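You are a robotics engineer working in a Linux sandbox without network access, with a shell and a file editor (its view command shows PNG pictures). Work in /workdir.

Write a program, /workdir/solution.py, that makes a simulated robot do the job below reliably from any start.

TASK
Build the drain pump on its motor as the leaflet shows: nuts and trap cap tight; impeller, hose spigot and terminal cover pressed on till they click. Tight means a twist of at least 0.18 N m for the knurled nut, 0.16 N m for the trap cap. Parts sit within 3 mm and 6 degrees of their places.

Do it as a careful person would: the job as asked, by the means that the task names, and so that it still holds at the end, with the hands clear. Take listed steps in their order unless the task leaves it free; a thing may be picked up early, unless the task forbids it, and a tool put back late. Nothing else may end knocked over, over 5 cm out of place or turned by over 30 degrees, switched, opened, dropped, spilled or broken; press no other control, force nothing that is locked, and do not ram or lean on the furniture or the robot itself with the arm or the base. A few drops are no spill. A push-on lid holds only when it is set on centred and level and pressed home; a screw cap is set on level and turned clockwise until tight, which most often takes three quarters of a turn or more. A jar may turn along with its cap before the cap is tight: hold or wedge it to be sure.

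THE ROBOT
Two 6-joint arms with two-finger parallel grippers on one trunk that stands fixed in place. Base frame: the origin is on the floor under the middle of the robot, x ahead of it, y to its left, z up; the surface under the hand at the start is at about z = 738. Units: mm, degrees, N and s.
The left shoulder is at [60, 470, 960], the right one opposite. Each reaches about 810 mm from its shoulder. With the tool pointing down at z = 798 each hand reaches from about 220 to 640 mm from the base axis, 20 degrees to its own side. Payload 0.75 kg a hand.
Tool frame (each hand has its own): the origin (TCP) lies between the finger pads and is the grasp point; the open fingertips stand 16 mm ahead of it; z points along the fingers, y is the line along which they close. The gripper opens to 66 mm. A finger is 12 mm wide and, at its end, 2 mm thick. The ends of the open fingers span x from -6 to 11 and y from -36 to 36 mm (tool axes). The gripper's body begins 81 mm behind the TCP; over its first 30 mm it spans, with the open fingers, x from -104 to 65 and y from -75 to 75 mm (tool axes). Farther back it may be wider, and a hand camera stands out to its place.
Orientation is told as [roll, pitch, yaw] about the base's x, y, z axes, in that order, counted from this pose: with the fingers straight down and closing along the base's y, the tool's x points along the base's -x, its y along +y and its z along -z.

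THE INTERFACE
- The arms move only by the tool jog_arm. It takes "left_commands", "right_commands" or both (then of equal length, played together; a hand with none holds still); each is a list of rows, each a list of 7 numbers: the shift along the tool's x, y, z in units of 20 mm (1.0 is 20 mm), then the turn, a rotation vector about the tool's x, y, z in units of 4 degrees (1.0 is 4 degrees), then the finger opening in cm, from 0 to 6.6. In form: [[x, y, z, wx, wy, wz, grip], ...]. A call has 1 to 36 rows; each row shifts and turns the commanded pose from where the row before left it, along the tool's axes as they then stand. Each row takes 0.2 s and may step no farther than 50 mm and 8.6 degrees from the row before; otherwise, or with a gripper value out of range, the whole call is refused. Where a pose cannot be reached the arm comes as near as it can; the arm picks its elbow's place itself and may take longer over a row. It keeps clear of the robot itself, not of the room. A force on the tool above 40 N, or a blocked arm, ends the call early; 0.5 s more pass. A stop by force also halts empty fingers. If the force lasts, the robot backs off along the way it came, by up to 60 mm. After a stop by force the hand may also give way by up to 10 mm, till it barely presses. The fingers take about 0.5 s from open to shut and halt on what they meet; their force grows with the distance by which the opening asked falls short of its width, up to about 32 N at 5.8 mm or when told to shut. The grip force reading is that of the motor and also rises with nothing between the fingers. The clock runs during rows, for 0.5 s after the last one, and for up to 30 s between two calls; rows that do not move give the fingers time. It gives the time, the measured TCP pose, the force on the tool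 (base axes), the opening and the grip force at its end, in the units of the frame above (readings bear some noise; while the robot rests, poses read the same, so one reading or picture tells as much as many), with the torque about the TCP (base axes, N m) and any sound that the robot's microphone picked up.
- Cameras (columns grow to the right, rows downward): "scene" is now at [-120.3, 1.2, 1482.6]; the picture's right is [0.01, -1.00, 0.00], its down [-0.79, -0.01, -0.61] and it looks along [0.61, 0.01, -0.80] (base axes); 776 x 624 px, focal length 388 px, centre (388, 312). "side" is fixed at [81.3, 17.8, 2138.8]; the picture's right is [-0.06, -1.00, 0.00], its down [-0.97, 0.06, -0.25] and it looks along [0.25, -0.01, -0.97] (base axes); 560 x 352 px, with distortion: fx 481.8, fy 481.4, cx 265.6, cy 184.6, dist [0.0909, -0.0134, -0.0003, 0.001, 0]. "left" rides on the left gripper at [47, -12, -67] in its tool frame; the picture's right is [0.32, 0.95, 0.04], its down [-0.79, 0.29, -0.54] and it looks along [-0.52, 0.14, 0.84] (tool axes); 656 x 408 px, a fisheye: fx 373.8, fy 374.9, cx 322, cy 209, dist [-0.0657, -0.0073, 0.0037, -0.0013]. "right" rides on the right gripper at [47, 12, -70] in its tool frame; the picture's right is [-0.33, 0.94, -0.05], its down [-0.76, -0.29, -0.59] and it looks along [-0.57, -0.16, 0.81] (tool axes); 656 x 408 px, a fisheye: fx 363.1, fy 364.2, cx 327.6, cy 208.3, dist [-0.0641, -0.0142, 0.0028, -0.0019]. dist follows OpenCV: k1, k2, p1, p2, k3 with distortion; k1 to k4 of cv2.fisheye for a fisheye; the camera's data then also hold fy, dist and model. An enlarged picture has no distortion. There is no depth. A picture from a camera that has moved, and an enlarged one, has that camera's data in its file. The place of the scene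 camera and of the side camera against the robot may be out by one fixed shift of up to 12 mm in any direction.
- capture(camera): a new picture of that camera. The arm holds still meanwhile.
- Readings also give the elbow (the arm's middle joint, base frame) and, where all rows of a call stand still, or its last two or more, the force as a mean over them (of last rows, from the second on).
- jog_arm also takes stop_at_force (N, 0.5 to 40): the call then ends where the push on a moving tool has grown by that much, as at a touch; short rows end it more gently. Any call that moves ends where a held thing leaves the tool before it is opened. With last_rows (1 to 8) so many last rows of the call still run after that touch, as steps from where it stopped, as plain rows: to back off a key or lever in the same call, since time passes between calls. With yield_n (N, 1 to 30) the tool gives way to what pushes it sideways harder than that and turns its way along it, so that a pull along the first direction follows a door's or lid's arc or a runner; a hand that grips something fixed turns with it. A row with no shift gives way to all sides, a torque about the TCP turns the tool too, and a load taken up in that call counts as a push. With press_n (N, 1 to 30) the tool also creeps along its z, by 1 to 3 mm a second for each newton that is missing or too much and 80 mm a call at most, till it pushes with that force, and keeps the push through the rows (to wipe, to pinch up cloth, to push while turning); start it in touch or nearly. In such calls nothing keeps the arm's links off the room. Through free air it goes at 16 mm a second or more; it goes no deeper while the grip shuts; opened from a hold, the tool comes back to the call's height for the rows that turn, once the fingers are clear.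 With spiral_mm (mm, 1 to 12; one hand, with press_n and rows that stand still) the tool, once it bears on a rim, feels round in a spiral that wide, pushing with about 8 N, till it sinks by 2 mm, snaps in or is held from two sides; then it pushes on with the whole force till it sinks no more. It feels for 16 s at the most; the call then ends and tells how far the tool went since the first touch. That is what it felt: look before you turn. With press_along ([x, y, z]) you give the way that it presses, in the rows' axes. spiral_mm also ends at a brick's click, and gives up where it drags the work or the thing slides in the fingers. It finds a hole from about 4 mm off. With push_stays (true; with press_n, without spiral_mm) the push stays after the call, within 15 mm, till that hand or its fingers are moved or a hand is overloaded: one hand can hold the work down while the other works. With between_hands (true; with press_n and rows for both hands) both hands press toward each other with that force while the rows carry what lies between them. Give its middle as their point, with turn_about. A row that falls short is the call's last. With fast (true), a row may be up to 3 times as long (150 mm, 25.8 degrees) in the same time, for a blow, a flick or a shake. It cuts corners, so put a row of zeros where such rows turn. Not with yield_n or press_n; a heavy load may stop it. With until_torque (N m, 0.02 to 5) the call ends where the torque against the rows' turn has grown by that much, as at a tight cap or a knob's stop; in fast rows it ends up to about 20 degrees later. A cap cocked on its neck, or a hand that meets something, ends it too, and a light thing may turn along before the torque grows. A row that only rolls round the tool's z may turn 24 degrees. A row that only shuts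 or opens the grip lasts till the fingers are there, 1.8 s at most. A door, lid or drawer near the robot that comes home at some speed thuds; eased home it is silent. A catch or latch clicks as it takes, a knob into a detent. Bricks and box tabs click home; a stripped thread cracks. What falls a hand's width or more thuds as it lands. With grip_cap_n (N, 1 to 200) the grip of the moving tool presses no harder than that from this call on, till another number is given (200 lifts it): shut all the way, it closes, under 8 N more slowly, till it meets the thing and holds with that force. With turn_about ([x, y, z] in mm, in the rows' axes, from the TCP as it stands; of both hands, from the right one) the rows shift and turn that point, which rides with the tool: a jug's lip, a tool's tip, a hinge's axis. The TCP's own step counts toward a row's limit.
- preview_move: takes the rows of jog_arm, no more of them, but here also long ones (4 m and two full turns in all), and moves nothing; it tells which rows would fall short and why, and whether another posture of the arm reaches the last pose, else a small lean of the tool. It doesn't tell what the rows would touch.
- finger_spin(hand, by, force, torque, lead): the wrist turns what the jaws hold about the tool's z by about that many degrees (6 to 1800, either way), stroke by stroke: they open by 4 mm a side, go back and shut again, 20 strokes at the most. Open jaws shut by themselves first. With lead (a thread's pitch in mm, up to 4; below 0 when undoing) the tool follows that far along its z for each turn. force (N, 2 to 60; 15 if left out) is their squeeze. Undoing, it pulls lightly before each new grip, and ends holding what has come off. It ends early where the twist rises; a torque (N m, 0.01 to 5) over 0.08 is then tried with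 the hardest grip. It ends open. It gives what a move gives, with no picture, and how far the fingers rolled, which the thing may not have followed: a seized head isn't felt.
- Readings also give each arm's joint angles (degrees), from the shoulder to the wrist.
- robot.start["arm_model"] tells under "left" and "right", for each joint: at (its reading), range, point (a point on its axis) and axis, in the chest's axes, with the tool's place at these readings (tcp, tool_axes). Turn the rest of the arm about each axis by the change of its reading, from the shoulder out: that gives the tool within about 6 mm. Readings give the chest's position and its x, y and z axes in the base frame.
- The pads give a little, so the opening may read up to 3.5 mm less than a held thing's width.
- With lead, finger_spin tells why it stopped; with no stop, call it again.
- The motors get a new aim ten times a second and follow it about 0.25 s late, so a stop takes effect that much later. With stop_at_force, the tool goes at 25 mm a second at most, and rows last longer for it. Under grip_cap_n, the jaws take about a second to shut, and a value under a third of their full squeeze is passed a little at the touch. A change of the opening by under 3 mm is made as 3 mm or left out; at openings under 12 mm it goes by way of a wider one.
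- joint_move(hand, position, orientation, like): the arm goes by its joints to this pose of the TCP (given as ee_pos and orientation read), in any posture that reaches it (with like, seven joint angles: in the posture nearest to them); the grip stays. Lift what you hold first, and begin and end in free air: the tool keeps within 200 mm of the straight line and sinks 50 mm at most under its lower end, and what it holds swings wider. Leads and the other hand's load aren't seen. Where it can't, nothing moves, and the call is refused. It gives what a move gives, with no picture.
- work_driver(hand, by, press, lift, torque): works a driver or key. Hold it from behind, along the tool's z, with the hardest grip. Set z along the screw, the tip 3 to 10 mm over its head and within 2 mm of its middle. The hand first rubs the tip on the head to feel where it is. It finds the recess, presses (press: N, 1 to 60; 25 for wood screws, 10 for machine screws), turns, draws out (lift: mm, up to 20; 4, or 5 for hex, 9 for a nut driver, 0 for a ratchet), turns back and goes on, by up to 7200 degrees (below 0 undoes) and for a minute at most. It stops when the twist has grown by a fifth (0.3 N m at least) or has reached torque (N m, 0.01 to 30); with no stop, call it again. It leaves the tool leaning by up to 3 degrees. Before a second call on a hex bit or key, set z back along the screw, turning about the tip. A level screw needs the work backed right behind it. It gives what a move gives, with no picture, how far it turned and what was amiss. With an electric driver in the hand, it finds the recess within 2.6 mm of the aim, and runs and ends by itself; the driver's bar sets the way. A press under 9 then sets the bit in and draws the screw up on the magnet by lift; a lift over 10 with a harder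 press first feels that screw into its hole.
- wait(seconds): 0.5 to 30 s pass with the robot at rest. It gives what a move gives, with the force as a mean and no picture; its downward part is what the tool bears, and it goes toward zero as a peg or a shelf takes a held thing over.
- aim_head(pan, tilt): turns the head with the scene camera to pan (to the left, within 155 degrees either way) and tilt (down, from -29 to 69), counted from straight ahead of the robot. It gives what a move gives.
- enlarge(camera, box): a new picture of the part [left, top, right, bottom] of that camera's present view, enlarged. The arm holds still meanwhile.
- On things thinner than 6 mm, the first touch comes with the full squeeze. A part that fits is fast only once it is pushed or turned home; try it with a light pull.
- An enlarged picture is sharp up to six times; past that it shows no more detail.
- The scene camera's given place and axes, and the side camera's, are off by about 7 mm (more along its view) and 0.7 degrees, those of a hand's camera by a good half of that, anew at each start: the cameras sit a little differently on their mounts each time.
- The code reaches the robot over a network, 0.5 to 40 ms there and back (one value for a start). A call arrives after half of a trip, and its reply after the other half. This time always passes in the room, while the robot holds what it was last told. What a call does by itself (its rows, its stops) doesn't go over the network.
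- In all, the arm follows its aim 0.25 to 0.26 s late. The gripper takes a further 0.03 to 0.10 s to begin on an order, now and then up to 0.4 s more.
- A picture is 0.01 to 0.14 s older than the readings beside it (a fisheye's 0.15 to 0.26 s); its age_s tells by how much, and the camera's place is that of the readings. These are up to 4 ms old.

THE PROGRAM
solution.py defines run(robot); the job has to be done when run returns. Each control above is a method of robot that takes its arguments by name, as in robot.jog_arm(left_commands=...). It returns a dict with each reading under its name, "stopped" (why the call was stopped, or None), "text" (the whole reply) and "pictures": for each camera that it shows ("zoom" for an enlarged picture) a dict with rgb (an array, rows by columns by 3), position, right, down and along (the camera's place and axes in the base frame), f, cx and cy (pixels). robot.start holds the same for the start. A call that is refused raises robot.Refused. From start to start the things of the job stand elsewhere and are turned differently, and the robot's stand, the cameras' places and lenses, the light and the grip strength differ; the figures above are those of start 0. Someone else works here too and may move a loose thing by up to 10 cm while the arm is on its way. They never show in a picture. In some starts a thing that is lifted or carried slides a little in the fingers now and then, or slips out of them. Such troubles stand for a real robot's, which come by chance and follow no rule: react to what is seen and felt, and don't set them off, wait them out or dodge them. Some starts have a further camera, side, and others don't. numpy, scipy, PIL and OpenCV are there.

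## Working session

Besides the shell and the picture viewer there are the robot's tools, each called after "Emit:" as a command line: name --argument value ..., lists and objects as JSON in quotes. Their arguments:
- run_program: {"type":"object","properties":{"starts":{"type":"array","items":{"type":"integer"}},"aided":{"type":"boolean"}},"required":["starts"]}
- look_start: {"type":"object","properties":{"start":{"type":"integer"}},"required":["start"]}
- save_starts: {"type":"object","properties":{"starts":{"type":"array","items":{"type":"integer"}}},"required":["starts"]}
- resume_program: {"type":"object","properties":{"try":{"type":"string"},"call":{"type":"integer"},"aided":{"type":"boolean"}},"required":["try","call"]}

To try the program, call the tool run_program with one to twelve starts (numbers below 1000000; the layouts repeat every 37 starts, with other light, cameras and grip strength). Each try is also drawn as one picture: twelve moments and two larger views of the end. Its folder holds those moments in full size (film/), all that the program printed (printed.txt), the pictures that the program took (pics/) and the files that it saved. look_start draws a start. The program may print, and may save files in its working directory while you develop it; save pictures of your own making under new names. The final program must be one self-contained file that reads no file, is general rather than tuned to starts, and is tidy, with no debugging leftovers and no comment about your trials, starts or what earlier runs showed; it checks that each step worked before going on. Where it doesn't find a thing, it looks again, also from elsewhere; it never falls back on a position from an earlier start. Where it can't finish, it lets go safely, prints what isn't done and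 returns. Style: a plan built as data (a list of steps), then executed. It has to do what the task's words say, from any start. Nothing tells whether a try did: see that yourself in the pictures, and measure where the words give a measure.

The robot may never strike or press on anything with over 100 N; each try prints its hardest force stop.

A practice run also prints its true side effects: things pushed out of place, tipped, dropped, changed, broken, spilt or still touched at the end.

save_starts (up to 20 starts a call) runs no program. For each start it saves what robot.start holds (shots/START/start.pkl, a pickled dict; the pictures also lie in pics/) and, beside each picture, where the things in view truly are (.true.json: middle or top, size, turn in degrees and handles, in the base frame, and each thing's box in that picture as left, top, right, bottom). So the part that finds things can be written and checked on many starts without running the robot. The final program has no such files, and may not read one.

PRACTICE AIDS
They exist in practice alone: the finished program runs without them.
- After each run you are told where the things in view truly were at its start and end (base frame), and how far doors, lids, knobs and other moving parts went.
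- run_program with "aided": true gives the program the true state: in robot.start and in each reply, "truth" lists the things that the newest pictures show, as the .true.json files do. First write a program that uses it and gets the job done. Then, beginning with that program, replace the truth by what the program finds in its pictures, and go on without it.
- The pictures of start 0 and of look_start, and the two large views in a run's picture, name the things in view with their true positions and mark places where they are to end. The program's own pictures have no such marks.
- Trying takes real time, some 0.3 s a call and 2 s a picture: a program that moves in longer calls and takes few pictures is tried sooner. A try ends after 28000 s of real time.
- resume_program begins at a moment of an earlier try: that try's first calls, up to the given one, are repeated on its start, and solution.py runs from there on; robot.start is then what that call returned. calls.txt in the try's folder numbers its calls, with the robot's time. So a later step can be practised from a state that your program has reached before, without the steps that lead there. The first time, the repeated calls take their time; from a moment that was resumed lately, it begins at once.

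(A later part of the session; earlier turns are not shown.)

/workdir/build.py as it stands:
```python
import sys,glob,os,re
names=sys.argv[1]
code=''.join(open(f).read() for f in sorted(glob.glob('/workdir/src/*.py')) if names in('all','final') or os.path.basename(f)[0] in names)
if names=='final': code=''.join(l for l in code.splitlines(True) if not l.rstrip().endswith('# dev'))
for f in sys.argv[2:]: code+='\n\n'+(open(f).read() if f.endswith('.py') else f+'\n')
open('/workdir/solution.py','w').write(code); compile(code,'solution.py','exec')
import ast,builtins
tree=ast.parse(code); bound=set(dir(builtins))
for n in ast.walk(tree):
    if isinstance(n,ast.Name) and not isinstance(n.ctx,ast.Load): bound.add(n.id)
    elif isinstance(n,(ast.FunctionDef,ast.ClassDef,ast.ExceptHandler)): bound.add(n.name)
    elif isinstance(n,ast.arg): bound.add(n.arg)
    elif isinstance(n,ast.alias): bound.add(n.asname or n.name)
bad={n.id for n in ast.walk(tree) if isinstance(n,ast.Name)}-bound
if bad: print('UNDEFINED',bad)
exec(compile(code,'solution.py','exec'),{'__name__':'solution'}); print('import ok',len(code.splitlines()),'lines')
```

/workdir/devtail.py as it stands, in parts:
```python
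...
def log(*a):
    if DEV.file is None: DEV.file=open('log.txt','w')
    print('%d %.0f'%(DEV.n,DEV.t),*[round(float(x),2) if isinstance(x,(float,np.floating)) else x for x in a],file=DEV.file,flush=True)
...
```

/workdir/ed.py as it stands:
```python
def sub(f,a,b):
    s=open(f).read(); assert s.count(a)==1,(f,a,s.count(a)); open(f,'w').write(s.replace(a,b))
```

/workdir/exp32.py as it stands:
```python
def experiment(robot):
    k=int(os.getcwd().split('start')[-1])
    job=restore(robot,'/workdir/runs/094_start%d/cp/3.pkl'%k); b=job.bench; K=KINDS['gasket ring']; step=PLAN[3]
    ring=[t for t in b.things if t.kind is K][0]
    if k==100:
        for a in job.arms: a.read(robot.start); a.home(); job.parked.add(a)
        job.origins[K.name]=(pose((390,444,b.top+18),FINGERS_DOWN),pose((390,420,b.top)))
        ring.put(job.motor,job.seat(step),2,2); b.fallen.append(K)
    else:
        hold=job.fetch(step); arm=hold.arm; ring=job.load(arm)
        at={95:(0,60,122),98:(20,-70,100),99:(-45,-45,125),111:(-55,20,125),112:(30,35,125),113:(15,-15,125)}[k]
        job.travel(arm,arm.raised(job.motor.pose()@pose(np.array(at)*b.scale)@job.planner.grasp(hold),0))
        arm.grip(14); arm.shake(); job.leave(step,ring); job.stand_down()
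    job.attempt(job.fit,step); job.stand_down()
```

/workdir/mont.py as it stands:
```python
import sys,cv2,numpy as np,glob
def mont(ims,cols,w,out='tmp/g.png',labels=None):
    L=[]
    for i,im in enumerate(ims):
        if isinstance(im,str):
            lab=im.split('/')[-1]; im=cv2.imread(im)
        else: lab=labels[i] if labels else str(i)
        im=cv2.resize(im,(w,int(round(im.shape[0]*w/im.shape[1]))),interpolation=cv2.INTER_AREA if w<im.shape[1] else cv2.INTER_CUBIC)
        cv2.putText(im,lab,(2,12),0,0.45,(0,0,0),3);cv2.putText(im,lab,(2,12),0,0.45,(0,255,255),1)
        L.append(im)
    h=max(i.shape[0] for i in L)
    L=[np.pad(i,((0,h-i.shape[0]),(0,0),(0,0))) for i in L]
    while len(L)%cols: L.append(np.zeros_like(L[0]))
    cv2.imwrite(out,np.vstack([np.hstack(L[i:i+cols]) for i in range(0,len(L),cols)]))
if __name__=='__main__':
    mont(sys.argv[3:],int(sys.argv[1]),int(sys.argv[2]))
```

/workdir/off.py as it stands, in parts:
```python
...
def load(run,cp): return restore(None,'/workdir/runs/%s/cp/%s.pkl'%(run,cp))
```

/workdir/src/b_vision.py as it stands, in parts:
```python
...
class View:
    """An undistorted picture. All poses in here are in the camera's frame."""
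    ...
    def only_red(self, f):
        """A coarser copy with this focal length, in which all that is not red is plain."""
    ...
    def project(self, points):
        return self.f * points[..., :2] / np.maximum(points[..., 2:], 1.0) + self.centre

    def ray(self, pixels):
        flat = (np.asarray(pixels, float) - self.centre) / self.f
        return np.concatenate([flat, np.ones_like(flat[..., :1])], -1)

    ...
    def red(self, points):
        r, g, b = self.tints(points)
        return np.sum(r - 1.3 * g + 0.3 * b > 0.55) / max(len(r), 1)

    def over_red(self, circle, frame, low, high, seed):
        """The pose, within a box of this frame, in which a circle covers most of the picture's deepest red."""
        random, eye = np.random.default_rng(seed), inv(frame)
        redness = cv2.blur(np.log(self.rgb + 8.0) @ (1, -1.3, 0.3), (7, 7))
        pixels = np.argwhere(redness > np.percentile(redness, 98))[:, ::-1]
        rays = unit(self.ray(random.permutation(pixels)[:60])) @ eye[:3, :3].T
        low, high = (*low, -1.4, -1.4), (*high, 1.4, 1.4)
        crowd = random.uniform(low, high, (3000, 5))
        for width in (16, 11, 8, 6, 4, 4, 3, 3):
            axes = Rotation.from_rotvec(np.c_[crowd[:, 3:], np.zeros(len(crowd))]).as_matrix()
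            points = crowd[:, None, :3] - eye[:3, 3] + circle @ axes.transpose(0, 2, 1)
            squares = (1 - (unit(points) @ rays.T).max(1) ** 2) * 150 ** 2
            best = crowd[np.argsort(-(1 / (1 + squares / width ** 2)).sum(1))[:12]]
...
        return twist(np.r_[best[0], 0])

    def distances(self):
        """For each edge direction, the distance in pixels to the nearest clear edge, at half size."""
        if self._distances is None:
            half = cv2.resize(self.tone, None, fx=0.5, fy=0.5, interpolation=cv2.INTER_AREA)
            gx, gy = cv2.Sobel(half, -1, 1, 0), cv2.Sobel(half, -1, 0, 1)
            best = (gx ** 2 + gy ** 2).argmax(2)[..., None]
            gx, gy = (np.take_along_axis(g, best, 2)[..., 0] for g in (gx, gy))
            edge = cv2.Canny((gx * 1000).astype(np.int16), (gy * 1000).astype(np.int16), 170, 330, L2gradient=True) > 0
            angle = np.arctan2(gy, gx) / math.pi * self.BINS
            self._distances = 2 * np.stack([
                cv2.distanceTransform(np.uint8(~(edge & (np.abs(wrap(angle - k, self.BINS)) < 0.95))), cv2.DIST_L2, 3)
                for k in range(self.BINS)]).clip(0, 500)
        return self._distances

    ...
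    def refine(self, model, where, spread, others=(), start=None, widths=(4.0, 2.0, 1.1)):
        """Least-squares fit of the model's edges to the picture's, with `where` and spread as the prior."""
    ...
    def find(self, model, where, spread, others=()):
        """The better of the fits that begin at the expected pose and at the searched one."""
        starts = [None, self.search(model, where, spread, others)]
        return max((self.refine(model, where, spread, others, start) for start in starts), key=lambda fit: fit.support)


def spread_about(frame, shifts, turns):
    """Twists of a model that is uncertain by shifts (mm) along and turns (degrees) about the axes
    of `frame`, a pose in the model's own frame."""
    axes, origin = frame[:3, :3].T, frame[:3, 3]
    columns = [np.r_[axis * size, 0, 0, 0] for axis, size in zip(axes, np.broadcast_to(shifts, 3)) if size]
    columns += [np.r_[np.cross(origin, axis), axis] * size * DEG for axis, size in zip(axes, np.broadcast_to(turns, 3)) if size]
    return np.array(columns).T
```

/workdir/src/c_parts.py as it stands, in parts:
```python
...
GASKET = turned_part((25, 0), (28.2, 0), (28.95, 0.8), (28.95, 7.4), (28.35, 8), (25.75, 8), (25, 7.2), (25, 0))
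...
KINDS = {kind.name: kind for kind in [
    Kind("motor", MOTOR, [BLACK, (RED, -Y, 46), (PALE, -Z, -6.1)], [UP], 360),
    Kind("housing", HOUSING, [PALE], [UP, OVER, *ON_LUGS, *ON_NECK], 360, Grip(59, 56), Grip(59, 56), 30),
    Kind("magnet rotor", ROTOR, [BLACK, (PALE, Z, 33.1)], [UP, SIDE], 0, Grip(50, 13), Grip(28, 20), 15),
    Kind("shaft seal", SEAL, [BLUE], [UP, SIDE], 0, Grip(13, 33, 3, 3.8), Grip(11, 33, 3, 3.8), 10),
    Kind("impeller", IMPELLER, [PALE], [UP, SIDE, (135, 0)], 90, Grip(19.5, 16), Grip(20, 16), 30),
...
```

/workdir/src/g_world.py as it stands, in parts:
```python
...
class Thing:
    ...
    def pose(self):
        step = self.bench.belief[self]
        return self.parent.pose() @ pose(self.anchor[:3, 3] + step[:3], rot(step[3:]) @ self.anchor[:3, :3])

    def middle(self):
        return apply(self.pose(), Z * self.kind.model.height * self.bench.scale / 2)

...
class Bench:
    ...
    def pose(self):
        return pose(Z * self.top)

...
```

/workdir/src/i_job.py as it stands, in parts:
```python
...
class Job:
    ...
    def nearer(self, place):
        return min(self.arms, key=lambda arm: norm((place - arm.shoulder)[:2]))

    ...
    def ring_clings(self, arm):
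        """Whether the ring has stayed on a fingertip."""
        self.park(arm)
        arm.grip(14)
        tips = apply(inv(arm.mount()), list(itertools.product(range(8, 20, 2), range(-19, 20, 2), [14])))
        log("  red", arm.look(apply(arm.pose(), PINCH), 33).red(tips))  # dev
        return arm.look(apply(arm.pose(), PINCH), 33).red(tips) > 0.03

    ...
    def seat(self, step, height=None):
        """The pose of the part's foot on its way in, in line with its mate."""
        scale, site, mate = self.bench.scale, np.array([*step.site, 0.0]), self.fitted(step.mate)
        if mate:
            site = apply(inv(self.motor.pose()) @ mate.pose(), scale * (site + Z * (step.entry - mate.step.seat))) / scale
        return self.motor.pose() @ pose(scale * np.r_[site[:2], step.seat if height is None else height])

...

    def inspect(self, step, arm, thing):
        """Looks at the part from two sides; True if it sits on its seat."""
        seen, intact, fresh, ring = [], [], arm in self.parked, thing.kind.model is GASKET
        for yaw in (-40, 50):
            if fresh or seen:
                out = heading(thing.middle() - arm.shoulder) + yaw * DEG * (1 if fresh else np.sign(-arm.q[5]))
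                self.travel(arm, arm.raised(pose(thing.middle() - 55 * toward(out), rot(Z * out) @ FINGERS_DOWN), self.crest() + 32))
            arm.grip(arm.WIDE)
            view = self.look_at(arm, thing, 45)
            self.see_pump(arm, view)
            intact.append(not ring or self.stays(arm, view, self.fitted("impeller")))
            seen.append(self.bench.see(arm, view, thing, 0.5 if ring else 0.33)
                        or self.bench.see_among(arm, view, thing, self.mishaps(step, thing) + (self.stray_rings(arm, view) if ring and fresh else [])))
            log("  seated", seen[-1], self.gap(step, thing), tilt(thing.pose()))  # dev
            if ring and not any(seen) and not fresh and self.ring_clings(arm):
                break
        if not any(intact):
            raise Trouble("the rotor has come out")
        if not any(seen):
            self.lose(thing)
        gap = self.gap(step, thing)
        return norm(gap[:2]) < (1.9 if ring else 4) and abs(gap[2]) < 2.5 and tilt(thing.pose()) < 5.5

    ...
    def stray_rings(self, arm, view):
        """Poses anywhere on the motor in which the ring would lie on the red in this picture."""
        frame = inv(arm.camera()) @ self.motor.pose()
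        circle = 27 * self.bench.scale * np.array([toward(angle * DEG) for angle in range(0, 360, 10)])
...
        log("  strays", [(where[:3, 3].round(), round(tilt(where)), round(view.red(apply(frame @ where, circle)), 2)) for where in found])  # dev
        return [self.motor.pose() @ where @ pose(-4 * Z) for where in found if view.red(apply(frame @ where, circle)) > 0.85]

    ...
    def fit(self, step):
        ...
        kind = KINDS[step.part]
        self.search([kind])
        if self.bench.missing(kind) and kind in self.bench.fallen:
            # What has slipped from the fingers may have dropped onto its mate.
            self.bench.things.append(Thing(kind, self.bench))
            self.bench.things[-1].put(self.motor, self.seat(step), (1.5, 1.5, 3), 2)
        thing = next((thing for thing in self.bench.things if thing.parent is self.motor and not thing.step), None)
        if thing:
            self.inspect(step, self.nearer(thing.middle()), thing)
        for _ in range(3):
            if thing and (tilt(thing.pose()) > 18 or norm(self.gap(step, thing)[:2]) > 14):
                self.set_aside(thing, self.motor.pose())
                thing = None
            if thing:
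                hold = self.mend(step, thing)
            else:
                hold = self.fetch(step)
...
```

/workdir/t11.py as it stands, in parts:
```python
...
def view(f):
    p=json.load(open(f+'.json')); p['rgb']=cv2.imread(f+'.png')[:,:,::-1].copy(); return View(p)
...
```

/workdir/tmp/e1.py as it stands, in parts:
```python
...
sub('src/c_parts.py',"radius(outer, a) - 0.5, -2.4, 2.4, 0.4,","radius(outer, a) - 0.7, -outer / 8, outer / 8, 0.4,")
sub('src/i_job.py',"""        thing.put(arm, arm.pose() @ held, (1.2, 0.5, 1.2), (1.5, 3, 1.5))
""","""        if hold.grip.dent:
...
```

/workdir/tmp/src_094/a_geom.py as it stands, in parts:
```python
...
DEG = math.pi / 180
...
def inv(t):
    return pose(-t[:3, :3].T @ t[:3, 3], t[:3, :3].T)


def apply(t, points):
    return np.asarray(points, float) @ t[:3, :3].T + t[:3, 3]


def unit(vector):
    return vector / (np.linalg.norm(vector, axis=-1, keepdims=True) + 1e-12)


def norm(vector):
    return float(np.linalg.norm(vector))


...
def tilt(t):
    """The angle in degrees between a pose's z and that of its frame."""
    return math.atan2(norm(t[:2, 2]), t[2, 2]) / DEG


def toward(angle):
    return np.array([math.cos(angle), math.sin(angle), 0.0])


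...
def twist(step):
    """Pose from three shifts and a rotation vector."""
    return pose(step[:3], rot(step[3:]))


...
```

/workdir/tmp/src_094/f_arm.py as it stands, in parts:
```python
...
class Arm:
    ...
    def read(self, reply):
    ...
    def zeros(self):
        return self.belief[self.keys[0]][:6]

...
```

```bash
cd /workdir && for r in 096_start95 097_start98; do echo == $r; grep -E "gasket ring (ok|NO)|seated|TROUBLE|hop |take |width|held|MOVED" runs/$r/log.txt | tr -s ' ' | sed 's/Grip(.*//; s/ range.*//' | cut -c1-130 | awk '/seated/{f=1} f' | head -24; done
```

```text
== 096_start95
314 489 seated True [10.15 52.01 -9.54] 65.98
318 502 see 48 gasket ring NO 0.58 470 [-10.1 14.2 -0.1 5.2 2.4 -0. ]
318 502 see 48 gasket ring ok 0.71 469 [-3.9 7.4 -7.8 8.5 4.4 0. ]
318 502 seated True [ 1.28 62.72 -15.68] 64.46
318 502 hop gasket ring [ 436.09 -225.68 771.69] [ 404.32 -446.32 754.06] [-0.58 0.58 0.57] (0, 270, 
318 502 take gasket ring right 0 45 (4, 8, 3, 3, 80, 27, 0)
322 521 see 49 gasket ring ok 0.71 353 [-2.2 6. -7.3 0.4 1. -0.5]
327 530 width 5.4 8.23 1.8
334 542 see 50 gasket ring NO 0.0 287 [0. 0. 0. 0. 0. 0.]
334 542 see 50 gasket ring NO 0.0 287 [0. 0. 0. 0. 0. 0.]
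334 542 TROUBLE the gasket ring is not in the hand as it was
335 542 MOVED gasket ring [442.0, -221.0, 764.0] tilt None by 229.39
352 560 see 51 gasket ring NO 0.1 209 [-7.1 10.4 -0.5 0.8 0.6 -0.2]
430 694 see 61 gasket ring NO 0.0 0 [0. 0. 0. 0. 0. 0.]
430 694 see 61 gasket ring NO 0.1 88 [-8.1 8. 3. -2.2 -9. -0. ]
430 694 seated False [ 0.06 -0.05 35. ] 0.13
441 709 see 62 gasket ring NO 0.09 518 [ 7. -13.6 -1.7 -10.3 -4.2 -0. ]
441 709 see 62 gasket ring NO 0.24 499 [-4.9 2.7 -6. 7.6 1.9 -0. ]
441 709 seated False [-0.08 -1.02 7.7 ] 14.92
525 819 TROUBLE the gasket ring does not show on its seat
526 819 MOVED gasket ring [442.0, -221.0, 764.0] tilt None by 73.35
547 866 see 74 gasket ring NO 0.0 0 [0. 0. 0. 0. 0. 0.]
547 866 see 74 gasket ring NO 0.0 0 [0. 0. 0. 0. 0. 0.]
547 866 seated False [0. 0. 0.] 0.17
== 097_start98
266 425 seated False [-0. 0. -0.] 0.07
270 437 see 40 gasket ring NO 0.0 422 [0. 0. 0. 0. 0. 0.]
270 437 see 40 gasket ring ok 0.35 150 [-2.9 -5.5 -3.9 -7. 5.4 0.2]
270 437 seated True [ 21.35 -66.91 6.88] 73.03
270 437 hop gasket ring [ 327.88 -159.91 795.64] [ 390. -495.28 758.32] [0. 0.82 0.57] (0, 270, 
270 437 take gasket ring right 0 255 (4, 8, 3, 3, 80, 27, 0)
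274 454 see 41 gasket ring NO 0.18 318 [11.8 -4.3 -8.6 -1.4 -6.7 0.1]
274 454 see 41 gasket ring NO 0.11 380 [ 2.7 0.6 -0.6 1.1 2.4 -0.3]
274 454 see 41 gasket ring NO 0.1 401 [-11.7 -1.9 -16.4 12.9 -11.5 -4.5]
274 454 TROUBLE the gasket ring is not where it was
275 454 MOVED gasket ring [332.0, -158.0, 786.0] tilt None by 10.66
297 480 see 44 gasket ring NO 0.26 460 [ 6.3 2.2 -7.9 2.5 -11.7 -2.1]
297 480 see 44 gasket ring NO 0.3 280 [-7.6 2.4 -2.5 11.6 20.1 0. ]
297 480 seated False [-0.01 -0.01 7. ] 0.08
308 500 see 45 gasket ring NO 0.0 467 [0. 0. 0. 0. 0. 0.]
308 500 see 45 gasket ring NO 0.11 532 [-4. 3.5 2.4 -4.7 -9.8 -0.1]
308 500 seated False [ 0. 0. -0.] 0.08
392 609 TROUBLE the gasket ring does not show on its seat
393 609 MOVED gasket ring [332.0, -158.0, 786.0] tilt None by 68.49
415 660 see 58 gasket ring NO 0.0 0 [0. 0. 0. 0. 0. 0.]
415 660 see 58 gasket ring NO 0.0 0 [0. 0. 0. 0. 0. 0.]
415 660 seated False [ 0. 0. -0.] 0.08
426 676 see 59 gasket ring NO 0.06 343 [ -3.9 -20.3 -0.3 2.3 -1.8 0. ]
426 676 see 59 gasket ring NO 0.06 342 [ -3.5 -20.5 -0.4 2.2 -1.7 0. ]
```

```bash
cd /workdir && python mont.py 4 380 runs/096_start95/v/0{48,49,61,62}.jpg runs/097_start98/v/0{40,41,44,45}.jpg
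```

```text
(no output)
```

View /workdir/tmp/g.png

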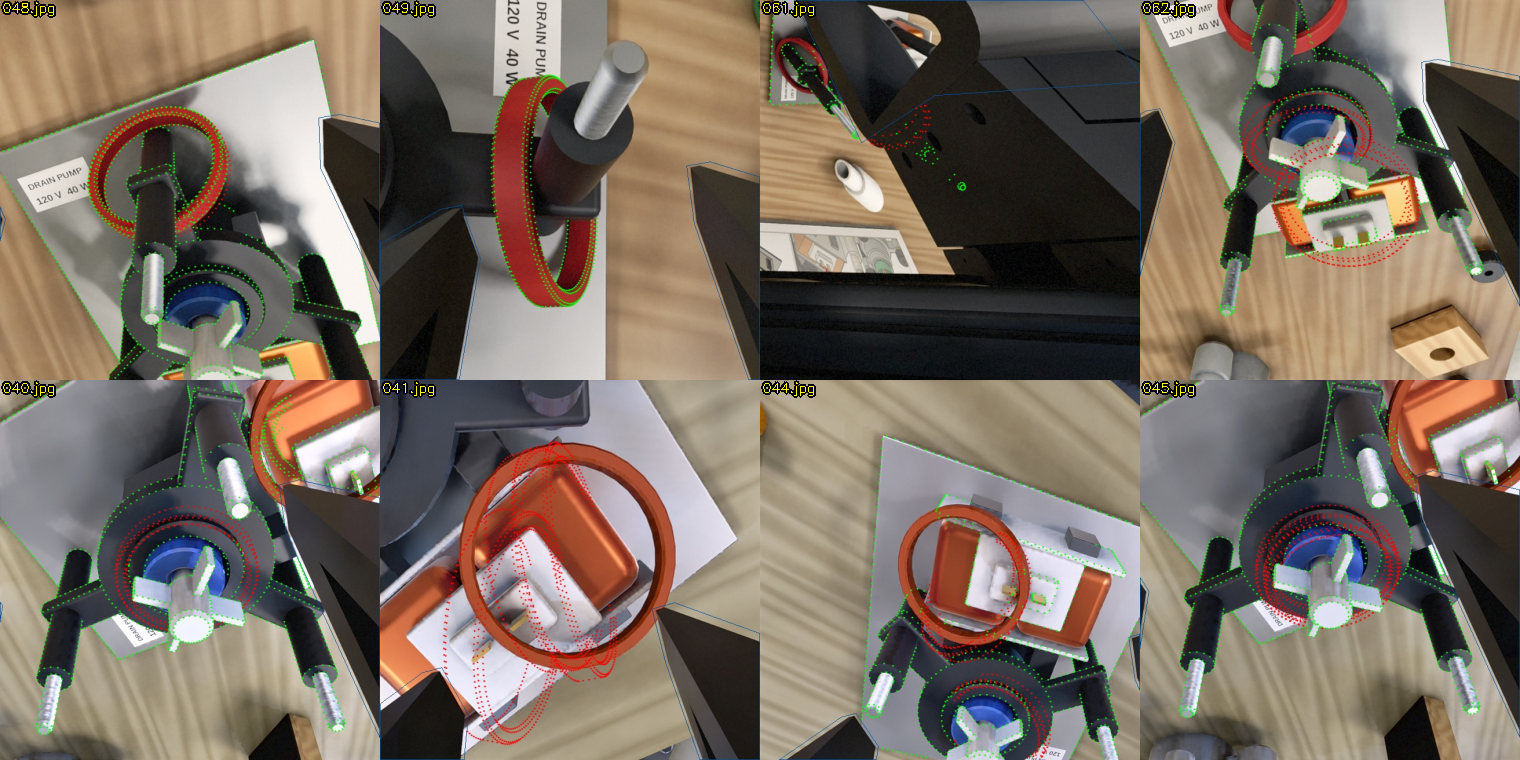

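```bash
cd /workdir && awk '$1>=405 && $1<=441' runs/096_start95/log.txt | grep -v among | tr -s ' ' | cut -c1-220 | tail -22; sed -n '418,436p' runs/096_start95/calls.txt | tr '\n' ';'
```

```text
407 634 see 58 trap cap ok 0.74 153 [ 0. -0.2 1. 0. 0.2 0. ] range -0.39 Bench 289
407 634 see 58 coin strainer ok 0.75 148 [ 1.2 0.6 -2.7 -0.1 -0.3 -0.1] range 1.03 Bench 304
407 634 see 58 check valve ok 0.79 60 [ 1.2 0. -4. -0.3 -0.4 0. ] range 1.56 Bench 280
417 647 see 59 rotor block ok 0.87 153 [ 0.3 0. 0.3 -2.5 -1.2 0.1] range -0.12 Bench 276
417 647 see 59 knurled nut ok 0.79 55 [ 0.5 0.3 2.5 -0.1 -0.2 0.1] range -0.9 Bench 289
427 662 see 60 terminal cover ok 0.86 104 [ 0.6 0.3 6.2 -0.5 0.3 0.3] range -2.46 Bench 263
427 662 yellow 1.0
427 662 shadow gasket ring []
430 694 see 61 motor ok 0.56 239 [ 1.4 -0.1 0.2 0.1 0. 0.4] range -0.21 Bench 370
430 694 see 61 impeller NO 0.0 0 [0. 0. 0. 0. 0. 0.] range 0.0 Thing 323
430 694 see 61 gasket ring NO 0.0 0 [0. 0. 0. 0. 0. 0.] range 0.0 Thing 333
430 694 see 61 gasket ring NO 0.1 88 [-8.1 8. 3. -2.2 -9. -0. ] range -0.64 Thing 313
430 694 seated False [ 0.06 -0.05 35. ] 0.13
434 700 red 0.0
441 709 see 62 motor ok 0.68 1298 [-1.2 -0.6 -0.3 -0. -0.1 -0.3] range 0.37 Bench 238
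441 709 see 62 impeller ok 0.77 243 [-0.1 0.2 0.3 -0.1 0.2 6.6] range -0.2 Thing 178
441 709 see 62 gasket ring NO 0.09 518 [ 7. -13.6 -1.7 -10.3 -4.2 -0. ] range 5.59 Thing 164
441 709 see 62 gasket ring NO 0.24 499 [-4.9 2.7 -6. 7.6 1.9 -0. ] range 1.62 Thing 186
441 709 seated False [-0.08 -1.02 7.7 ] 14.92
418 651.0 s jog_arm;419 651.7 s joint_move;420 655.3 s jog_arm;421 656.2 s jog_arm;422 657.2 s wait;423 657.2 s enlarge;424 660.0 s jog_arm;425 660.9 s jog_arm;426 661.9 s wait;427 662.0 s enlarge;428 692.9 s jog_arm;429 693.9 s wait;430 693.9 s enlarge;431 697.9 s jog_arm;432 699.0 s jog_arm;433 700.0 s wait;434 700.0 s enlarge;435 701.0 s wait;436 701.1 s enlarge;
```

```bash
cd /workdir && sed -n 1,30p src/c_parts.py | cut -c1-200; ls runs/097_start98/gd | tr '\n' ' '; cat > t35.py <<'E'
exec(open('off.py').read())
import pickle,time
circle = 27*np.array([toward(angle * DEG) for angle in range(0, 360, 10)])
for paint in (0,1):
  for n in sys.argv[2:]:
    d=pickle.load(open(f'runs/{sys.argv[1]}/gd/{n}.pkl','rb'))
    rgb=cv2.imdecode(d['png'],1); T=d['told']
    mk=lambda rgb: View(dict(rgb=rgb,f=d['f'],cx=d['centre'][0]+.5,cy=d['centre'][1]+.5,right=T[:3,0],down=T[:3,1],along=T[:3,2],position=T[:3,3]))
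    others=[(KINDS[k].model,t) for k,t in d['others']]; M=dict(d['others'])['motor']
    v=mk(rgb); v.free=cv2.imdecode(d['free'],0); out=[]
    r2=rgb.copy()
    if paint: cv2.fillConvexPoly(r2,cv2.convexHull(v.project(apply(M,list(itertools.product((-43,43),(-92,-46),(8,44))))).astype(np.int32)),(60,60,60))
    v2=mk(r2)
    for seed in range(12):
        g0=v2.over_red(circle,M,(-95,-115,10),(95,95,110),seed); g=g0@pose(-4*Z); w=M@g
        vv=v.only_red(3*norm(w[:3,3])) if v.f>4*norm(w[:3,3]) else v
        r=vv.find(GASKET,w,1.3*spread_about(pose(),3,6),others); r=vv.refine(GASKET,r.pose,spread_about(pose(4*Z),2,1.5),others,widths=(2,1.1))
        out.append((round(r.support,2),round(v.red(apply(M@g0,circle)),2),(inv(M)@r.pose)[:3,3].round().tolist(),round(tilt(inv(M)@r.pose))))
    print(paint,n,*[' '.join(map(str,o))+';' for o in sorted(out,reverse=True)[:3]])
E
python t35.py 097_start98 0270 0274 0297 0308
```

```text
# ---------------------------------------------------------------- the pump, at its nominal size

STUDS = [tuple(60 * toward(angle * DEG)[:2]) for angle in (90, -35, 215)]
AXIS, OUTLET, TERMINALS = (0, 0), tuple(62 * toward(28 * DEG)[:2]), (0, -72.2)


def turned_part(*outline):
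    return Model([(0, 0, outline)])


@functools.lru_cache(maxsize=None)
def squeezed_seal(dent, inner=7.3, outer=16.2, height=15):
    """The shaft seal when it is pressed in from both sides along y, so that it bulges along x."""
    def radius(round_radius, angle):
        return round_radius + dent * (0.45 * math.cos(angle) ** 2 - math.sin(angle) ** 2)

    angles = np.linspace(0, 2 * math.pi, 25)
    rims = [[radius(r, a) * toward(a) + z * Z for a in angles] for r in (inner, outer) for z in (0.4, height - 0.4)]
    return Model(blockers=[(radius(inner, a) + 0.5, radius(outer, a) - 0.7, -outer / 8, outer / 8, 0.4, height - 0.4, a) for a in angles[1:]],
                 lines=[pair for rim in rims for pair in zip(rim, rim[1:])])


MOTOR = Model(
    [(0, 0, [(24, 6), (24, 46.6), (37, 46.6), (37, 54), (23.9, 54), (23.9, 56.8), (17.4, 56.8), (17, 45), (11, 45), (11, 12)])]
    + [(x, y, [(6.9, 6), (6.9, 90.3), (3, 90.3), (3, 114), (2.2, 115), (0, 115)]) for x, y in STUDS],
    [(-75, 75, -105, 80, 5.5, 6, 0), (-24.2, 24.2, -90, -56, 42, 45.7, 0), (-14.2, 14.2, -79.3, -65, 45.7, 51.4, 0),
     (-44, 44, -90.4, -88.6, 6, 44.2, 0), (-44, 44, -45.3, -43.5, 6, 44.2, 0),
     (4, 10, -72.5, -71.9, 51.4, 60.8, 0), (-10, -4, -72.5, -71.9, 51.4, 60.8, 0)]
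0207.pkl 0218.pkl 0226.pkl 0238.pkl 0252.pkl 0266.pkl 0270.pkl 0274.pkl 0297.pkl 0308.pkl 0415.pkl 0426.pkl 0533.pkl 0544.pkl 0651.pkl 0662.pkl 0769.pkl 0780.pkl 0887.pkl 0898.pkl 0 0270 0.61 0.81 [9.0, -64.0, 26.0] 52; 0.56 0.86 [21.0, -69.0, 41.0] 36; 0.5 0.79 [22.0, -67.0, 54.0] 62;
0 0274 0.54 0.61 [27.0, -71.0, 47.0] 32; 0.53 0.67 [28.0, -71.0, 47.0] 31; 0.52 0.67 [29.0, -72.0, 29.0] 11;
0 0297 0.6 0.86 [32.0, -60.0, 27.0] 48; 0.6 0.83 [32.0, -60.0, 27.0] 48; 0.53 0.92 [29.0, -65.0, 41.0] 47;
0 0308 0.7 0.79 [14.0, -73.0, 30.0] 34; 0.63 0.64 [12.0, -64.0, 32.0] 50; 0.54 0.69 [16.0, -63.0, 39.0] 57;
1 0270 0.23 0.14 [19.0, -33.0, 34.0] 94; 0.18 0.11 [10.0, -32.0, 23.0] 49; 0.11 0.14 [36.0, -34.0, 98.0] 75;
1 0274 0.82 1.0 [26.0, -69.0, 48.0] 8; 0.82 1.0 [26.0, -69.0, 48.0] 8; 0.82 1.0 [26.0, -69.0, 48.0] 8;
1 0297 0.69 0.72 [26.0, -70.0, 50.0] 12; 0.69 0.69 [26.0, -70.0, 50.0] 12; 0.69 0.67 [26.0, -70.0, 50.0] 12;
1 0308 0.53 0.14 [8.0, -26.0, 24.0] 51; 0.38 0.0 [-67.0, -25.0, 89.0] 93; 0.29 0.4 [35.0, -61.0, 119.0] 86;
```

```bash
cd /workdir && python - <<'E'
from ed import sub
sub('src/i_job.py','circle)) > 0.85]','circle)) > 0.6]')
sub('src/i_job.py','''        found = [view.over_red(circle, frame, (-95, -115, 10), (95, 95, 110), seed) for seed in range(12)]
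''','''        rays = view.reddest(apply(frame, self.bench.scale * COIL))
        found = [meeting(circle, inv(frame), rays, (-95, -115, 10), (95, 95, 110), seed) for seed in range(12)]
''')
s=open('src/b_vision.py').read()
a=s.index('    def over_red('); b=s.index('    def distances(')
s=s[:a]+'''    def reddest(self, but):
        """Rays through the reddest fiftieth of the picture, outside the outline of these points."""
        redness = cv2.blur(np.log(self.rgb + 8.0) @ (1, -1.3, 0.3), (7, 7))
        cv2.fillConvexPoly(redness, cv2.convexHull(self.project(but).clip(-9000, 9000).astype(np.int32)), 0)
        return unit(self.ray(np.argwhere(redness >= np.percentile(redness, 98))[:, ::-1]))

'''+s[b:]
s+='''

def meeting(points, eye, rays, low, high, seed):
    """A pose, with its origin between low and high, in which the points meet most of these rays from the eye."""
    random, rays = np.random.default_rng(seed), rays @ eye[:3, :3].T
    rays, low, high = random.permutation(rays)[:60], (*low, -1.4, -1.4), (*high, 1.4, 1.4)
    crowd = random.uniform(low, high, (3000, 5))
    for width in (16, 11, 8, 6, 4, 4, 3, 3):
        axes = Rotation.from_rotvec(np.c_[crowd[:, 3:], np.zeros(len(crowd))]).as_matrix()
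        cosines = (unit(crowd[:, None, :3] - eye[:3, 3] + points @ axes.transpose(0, 2, 1)) @ rays.T).max(1)
        best = crowd[np.argsort(-(1 / (1 + (1 - cosines ** 2) * (150 / width) ** 2)).sum(1))[:12]]
        crowd = np.vstack([best, np.repeat(best, 50, 0) + random.normal(size=(600, 5)) * width * (0.3, 0.3, 0.5, 0.02, 0.02)]).clip(low, high)
    return twist(np.r_[best[0], 0])
'''
open('src/b_vision.py','w').write(s)
sub('src/c_parts.py','''(0, -72.2)
''','''(0, -72.2)
COIL = np.array(list(itertools.product((-43, 43), (-92, -46), (8, 44))))
''')
sub('src/i_job.py','''    def inspect(self, step, arm, thing):
        """Looks at the part from two sides; True if it sits on its seat."""
        seen, intact, fresh, ring = [], [], arm in self.parked, thing.kind.model is GASKET
        for yaw in (-40, 50):
''','''    def inspect(self, step, arm, thing, fresh=False):
        """Looks at the part from two sides, or from up to four if the hand comes to it afresh. True if it sits on its seat."""
        seen, intact, ring = [], [], thing.kind.model is GASKET
        for yaw in (-40, 50, 125, -115) if fresh else (-40, 50):
''')
sub('src/i_job.py','''            if ring and not any(seen) and not fresh and self.ring_clings(arm):
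''','''            if sum(seen) > 1 or ring and not (fresh or any(seen)) and self.ring_clings(arm):
''')
sub('src/i_job.py','self.inspect(step, self.nearer(thing.middle()), thing)','self.inspect(step, self.nearer(thing.middle()), thing, fresh=True)')
E
python build.py all devtail.py exp32.py "TRIES=4" "run=guarded(spied(experiment))"
```

```text
import ok 2356 lines
```

Emit:
resume_program --try "094_start98" --call 201 --aided true

```text
start 98: the program ran to its end; ended at 838 s after 297 calls; force stops 0; side effects: none; picture: runs/099_start98/film.png
truly, at the start (base frame, mm): pump motor middle [391.0, -98.0, 792.0], turned -67.0 degrees; magnet rotor middle [380.0, 143.0, 768.0], turned -71.0 degrees; shaft seal middle [491.0, -369.0, 744.0]; gasket ring middle [626.0, 241.0, 741.0]; pump housing middle [514.0, 95.0, 773.0], turned 166.0 degrees; check valve middle [341.0, -263.0, 750.0], turned 114.0 degrees; coin strainer middle [645.0, -164.0, 756.0], turned -173.0 degrees; impeller middle [592.0, -150.0, 748.0], turned 146.0 degrees; knurled nut middle [465.0, -413.0, 745.0], turned 43.0 degrees; knurled nut middle [591.0, -403.0, 745.0], turned 99.0 degrees; knurled nut middle [384.0, 306.0, 745.0], turned 115.0 degrees; hose spigot middle [552.0, -291.0, 753.0], turned -25.0 degrees; trap cap middle [280.0, 260.0, 751.0], turned -53.0 degrees; terminal cover middle [336.0, -376.0, 747.0], turned 166.0 degrees; rotor block middle [342.0, 87.0, 766.0], turned -121.0 degrees
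truly, at the end (base frame, mm): pump motor middle [376.0, -117.0, 792.0], turned -72.0 degrees; magnet rotor middle [387.0, -113.0, 783.0], turned -10.0 degrees; shaft seal middle [387.0, -114.0, 792.0]; gasket ring middle [386.0, -113.0, 793.0]; pump housing middle [514.0, 95.0, 773.0], turned 166.0 degrees; check valve middle [341.0, -263.0, 750.0], turned 114.0 degrees; coin strainer middle [645.0, -164.0, 756.0], turned -173.0 degrees; impeller middle [387.0, -113.0, 815.0], turned -27.0 degrees; knurled nut middle [465.0, -413.0, 745.0], turned 43.0 degrees; knurled nut middle [591.0, -403.0, 745.0], turned 99.0 degrees; knurled nut middle [384.0, 306.0, 745.0], turned 115.0 degrees; hose spigot middle [552.0, -291.0, 753.0], turned -25.0 degrees; trap cap middle [280.0, 260.0, 751.0], turned -53.0 degrees; terminal cover middle [336.0, -376.0, 747.0], turned 166.0 degrees
Trouble: the gasket ring is not in the hand as it was.
Trouble: the gasket ring is not where it was.
Trouble: the gasket ring is not in the hand as it was.
```

Emit:
resume_program --try "094_start112" --call 252 --aided true

```text
start 112: the program ran to its end; ended at 605 s after 119 calls; force stops 0; side effects: none; picture: runs/100_start112/film.png
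truly, at the start (base frame, mm): pump motor middle [409.0, -9.0, 798.0], turned 90.0 degrees; magnet rotor middle [287.0, 277.0, 774.0], turned -37.0 degrees; shaft seal middle [383.0, -306.0, 751.0]; gasket ring middle [336.0, 397.0, 747.0]; pump housing middle [528.0, 209.0, 780.0], turned 87.0 degrees; check valve middle [539.0, -285.0, 756.0], turned -9.0 degrees; coin strainer middle [422.0, -414.0, 763.0], turned -139.0 degrees; impeller middle [569.0, -31.0, 754.0], turned -152.0 degrees; knurled nut middle [397.0, 133.0, 751.0], turned 165.0 degrees; knurled nut middle [353.0, -145.0, 751.0], turned 133.0 degrees; knurled nut middle [382.0, 183.0, 751.0], turned 50.0 degrees; hose spigot middle [530.0, -141.0, 759.0], turned -50.0 degrees; trap cap middle [291.0, -495.0, 757.0], turned -15.0 degrees; terminal cover middle [466.0, -344.0, 753.0], turned -106.0 degrees; rotor block middle [319.0, 147.0, 772.0], turned 97.0 degrees; leaflet middle [749.0, -11.0, 878.0], turned -83.0 degrees
truly, at the end (base frame, mm): pump motor middle [350.0, -78.0, 798.0], turned 112.0 degrees; magnet rotor middle [339.0, -82.0, 789.0], turned -136.0 degrees; shaft seal middle [339.0, -81.0, 799.0]; gasket ring middle [339.0, -83.0, 799.0]; pump housing middle [528.0, 209.0, 780.0], turned 87.0 degrees; check valve middle [539.0, -285.0, 756.0], turned -9.0 degrees; coin strainer middle [422.0, -414.0, 763.0], turned -139.0 degrees; impeller middle [339.0, -82.0, 821.0], turned -23.0 degrees; knurled nut middle [397.0, 133.0, 751.0], turned 165.0 degrees; knurled nut middle [524.0, -441.0, 751.0], turned 118.0 degrees; knurled nut middle [382.0, 183.0, 751.0], turned 50.0 degrees; hose spigot middle [530.0, -141.0, 759.0], turned -50.0 degrees; trap cap middle [291.0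, -495.0, 757.0], turned -15.0 degrees; terminal cover middle [466.0, -344.0, 753.0], turned -106.0 degrees
```

```bash
cd /workdir && python build.py all devtail.py "run=guarded(spied(run))" && df -h /workdir | tail -1
```

```text
import ok 2337 lines
/dev/vda        252G  7.9G   74G  10% /
```

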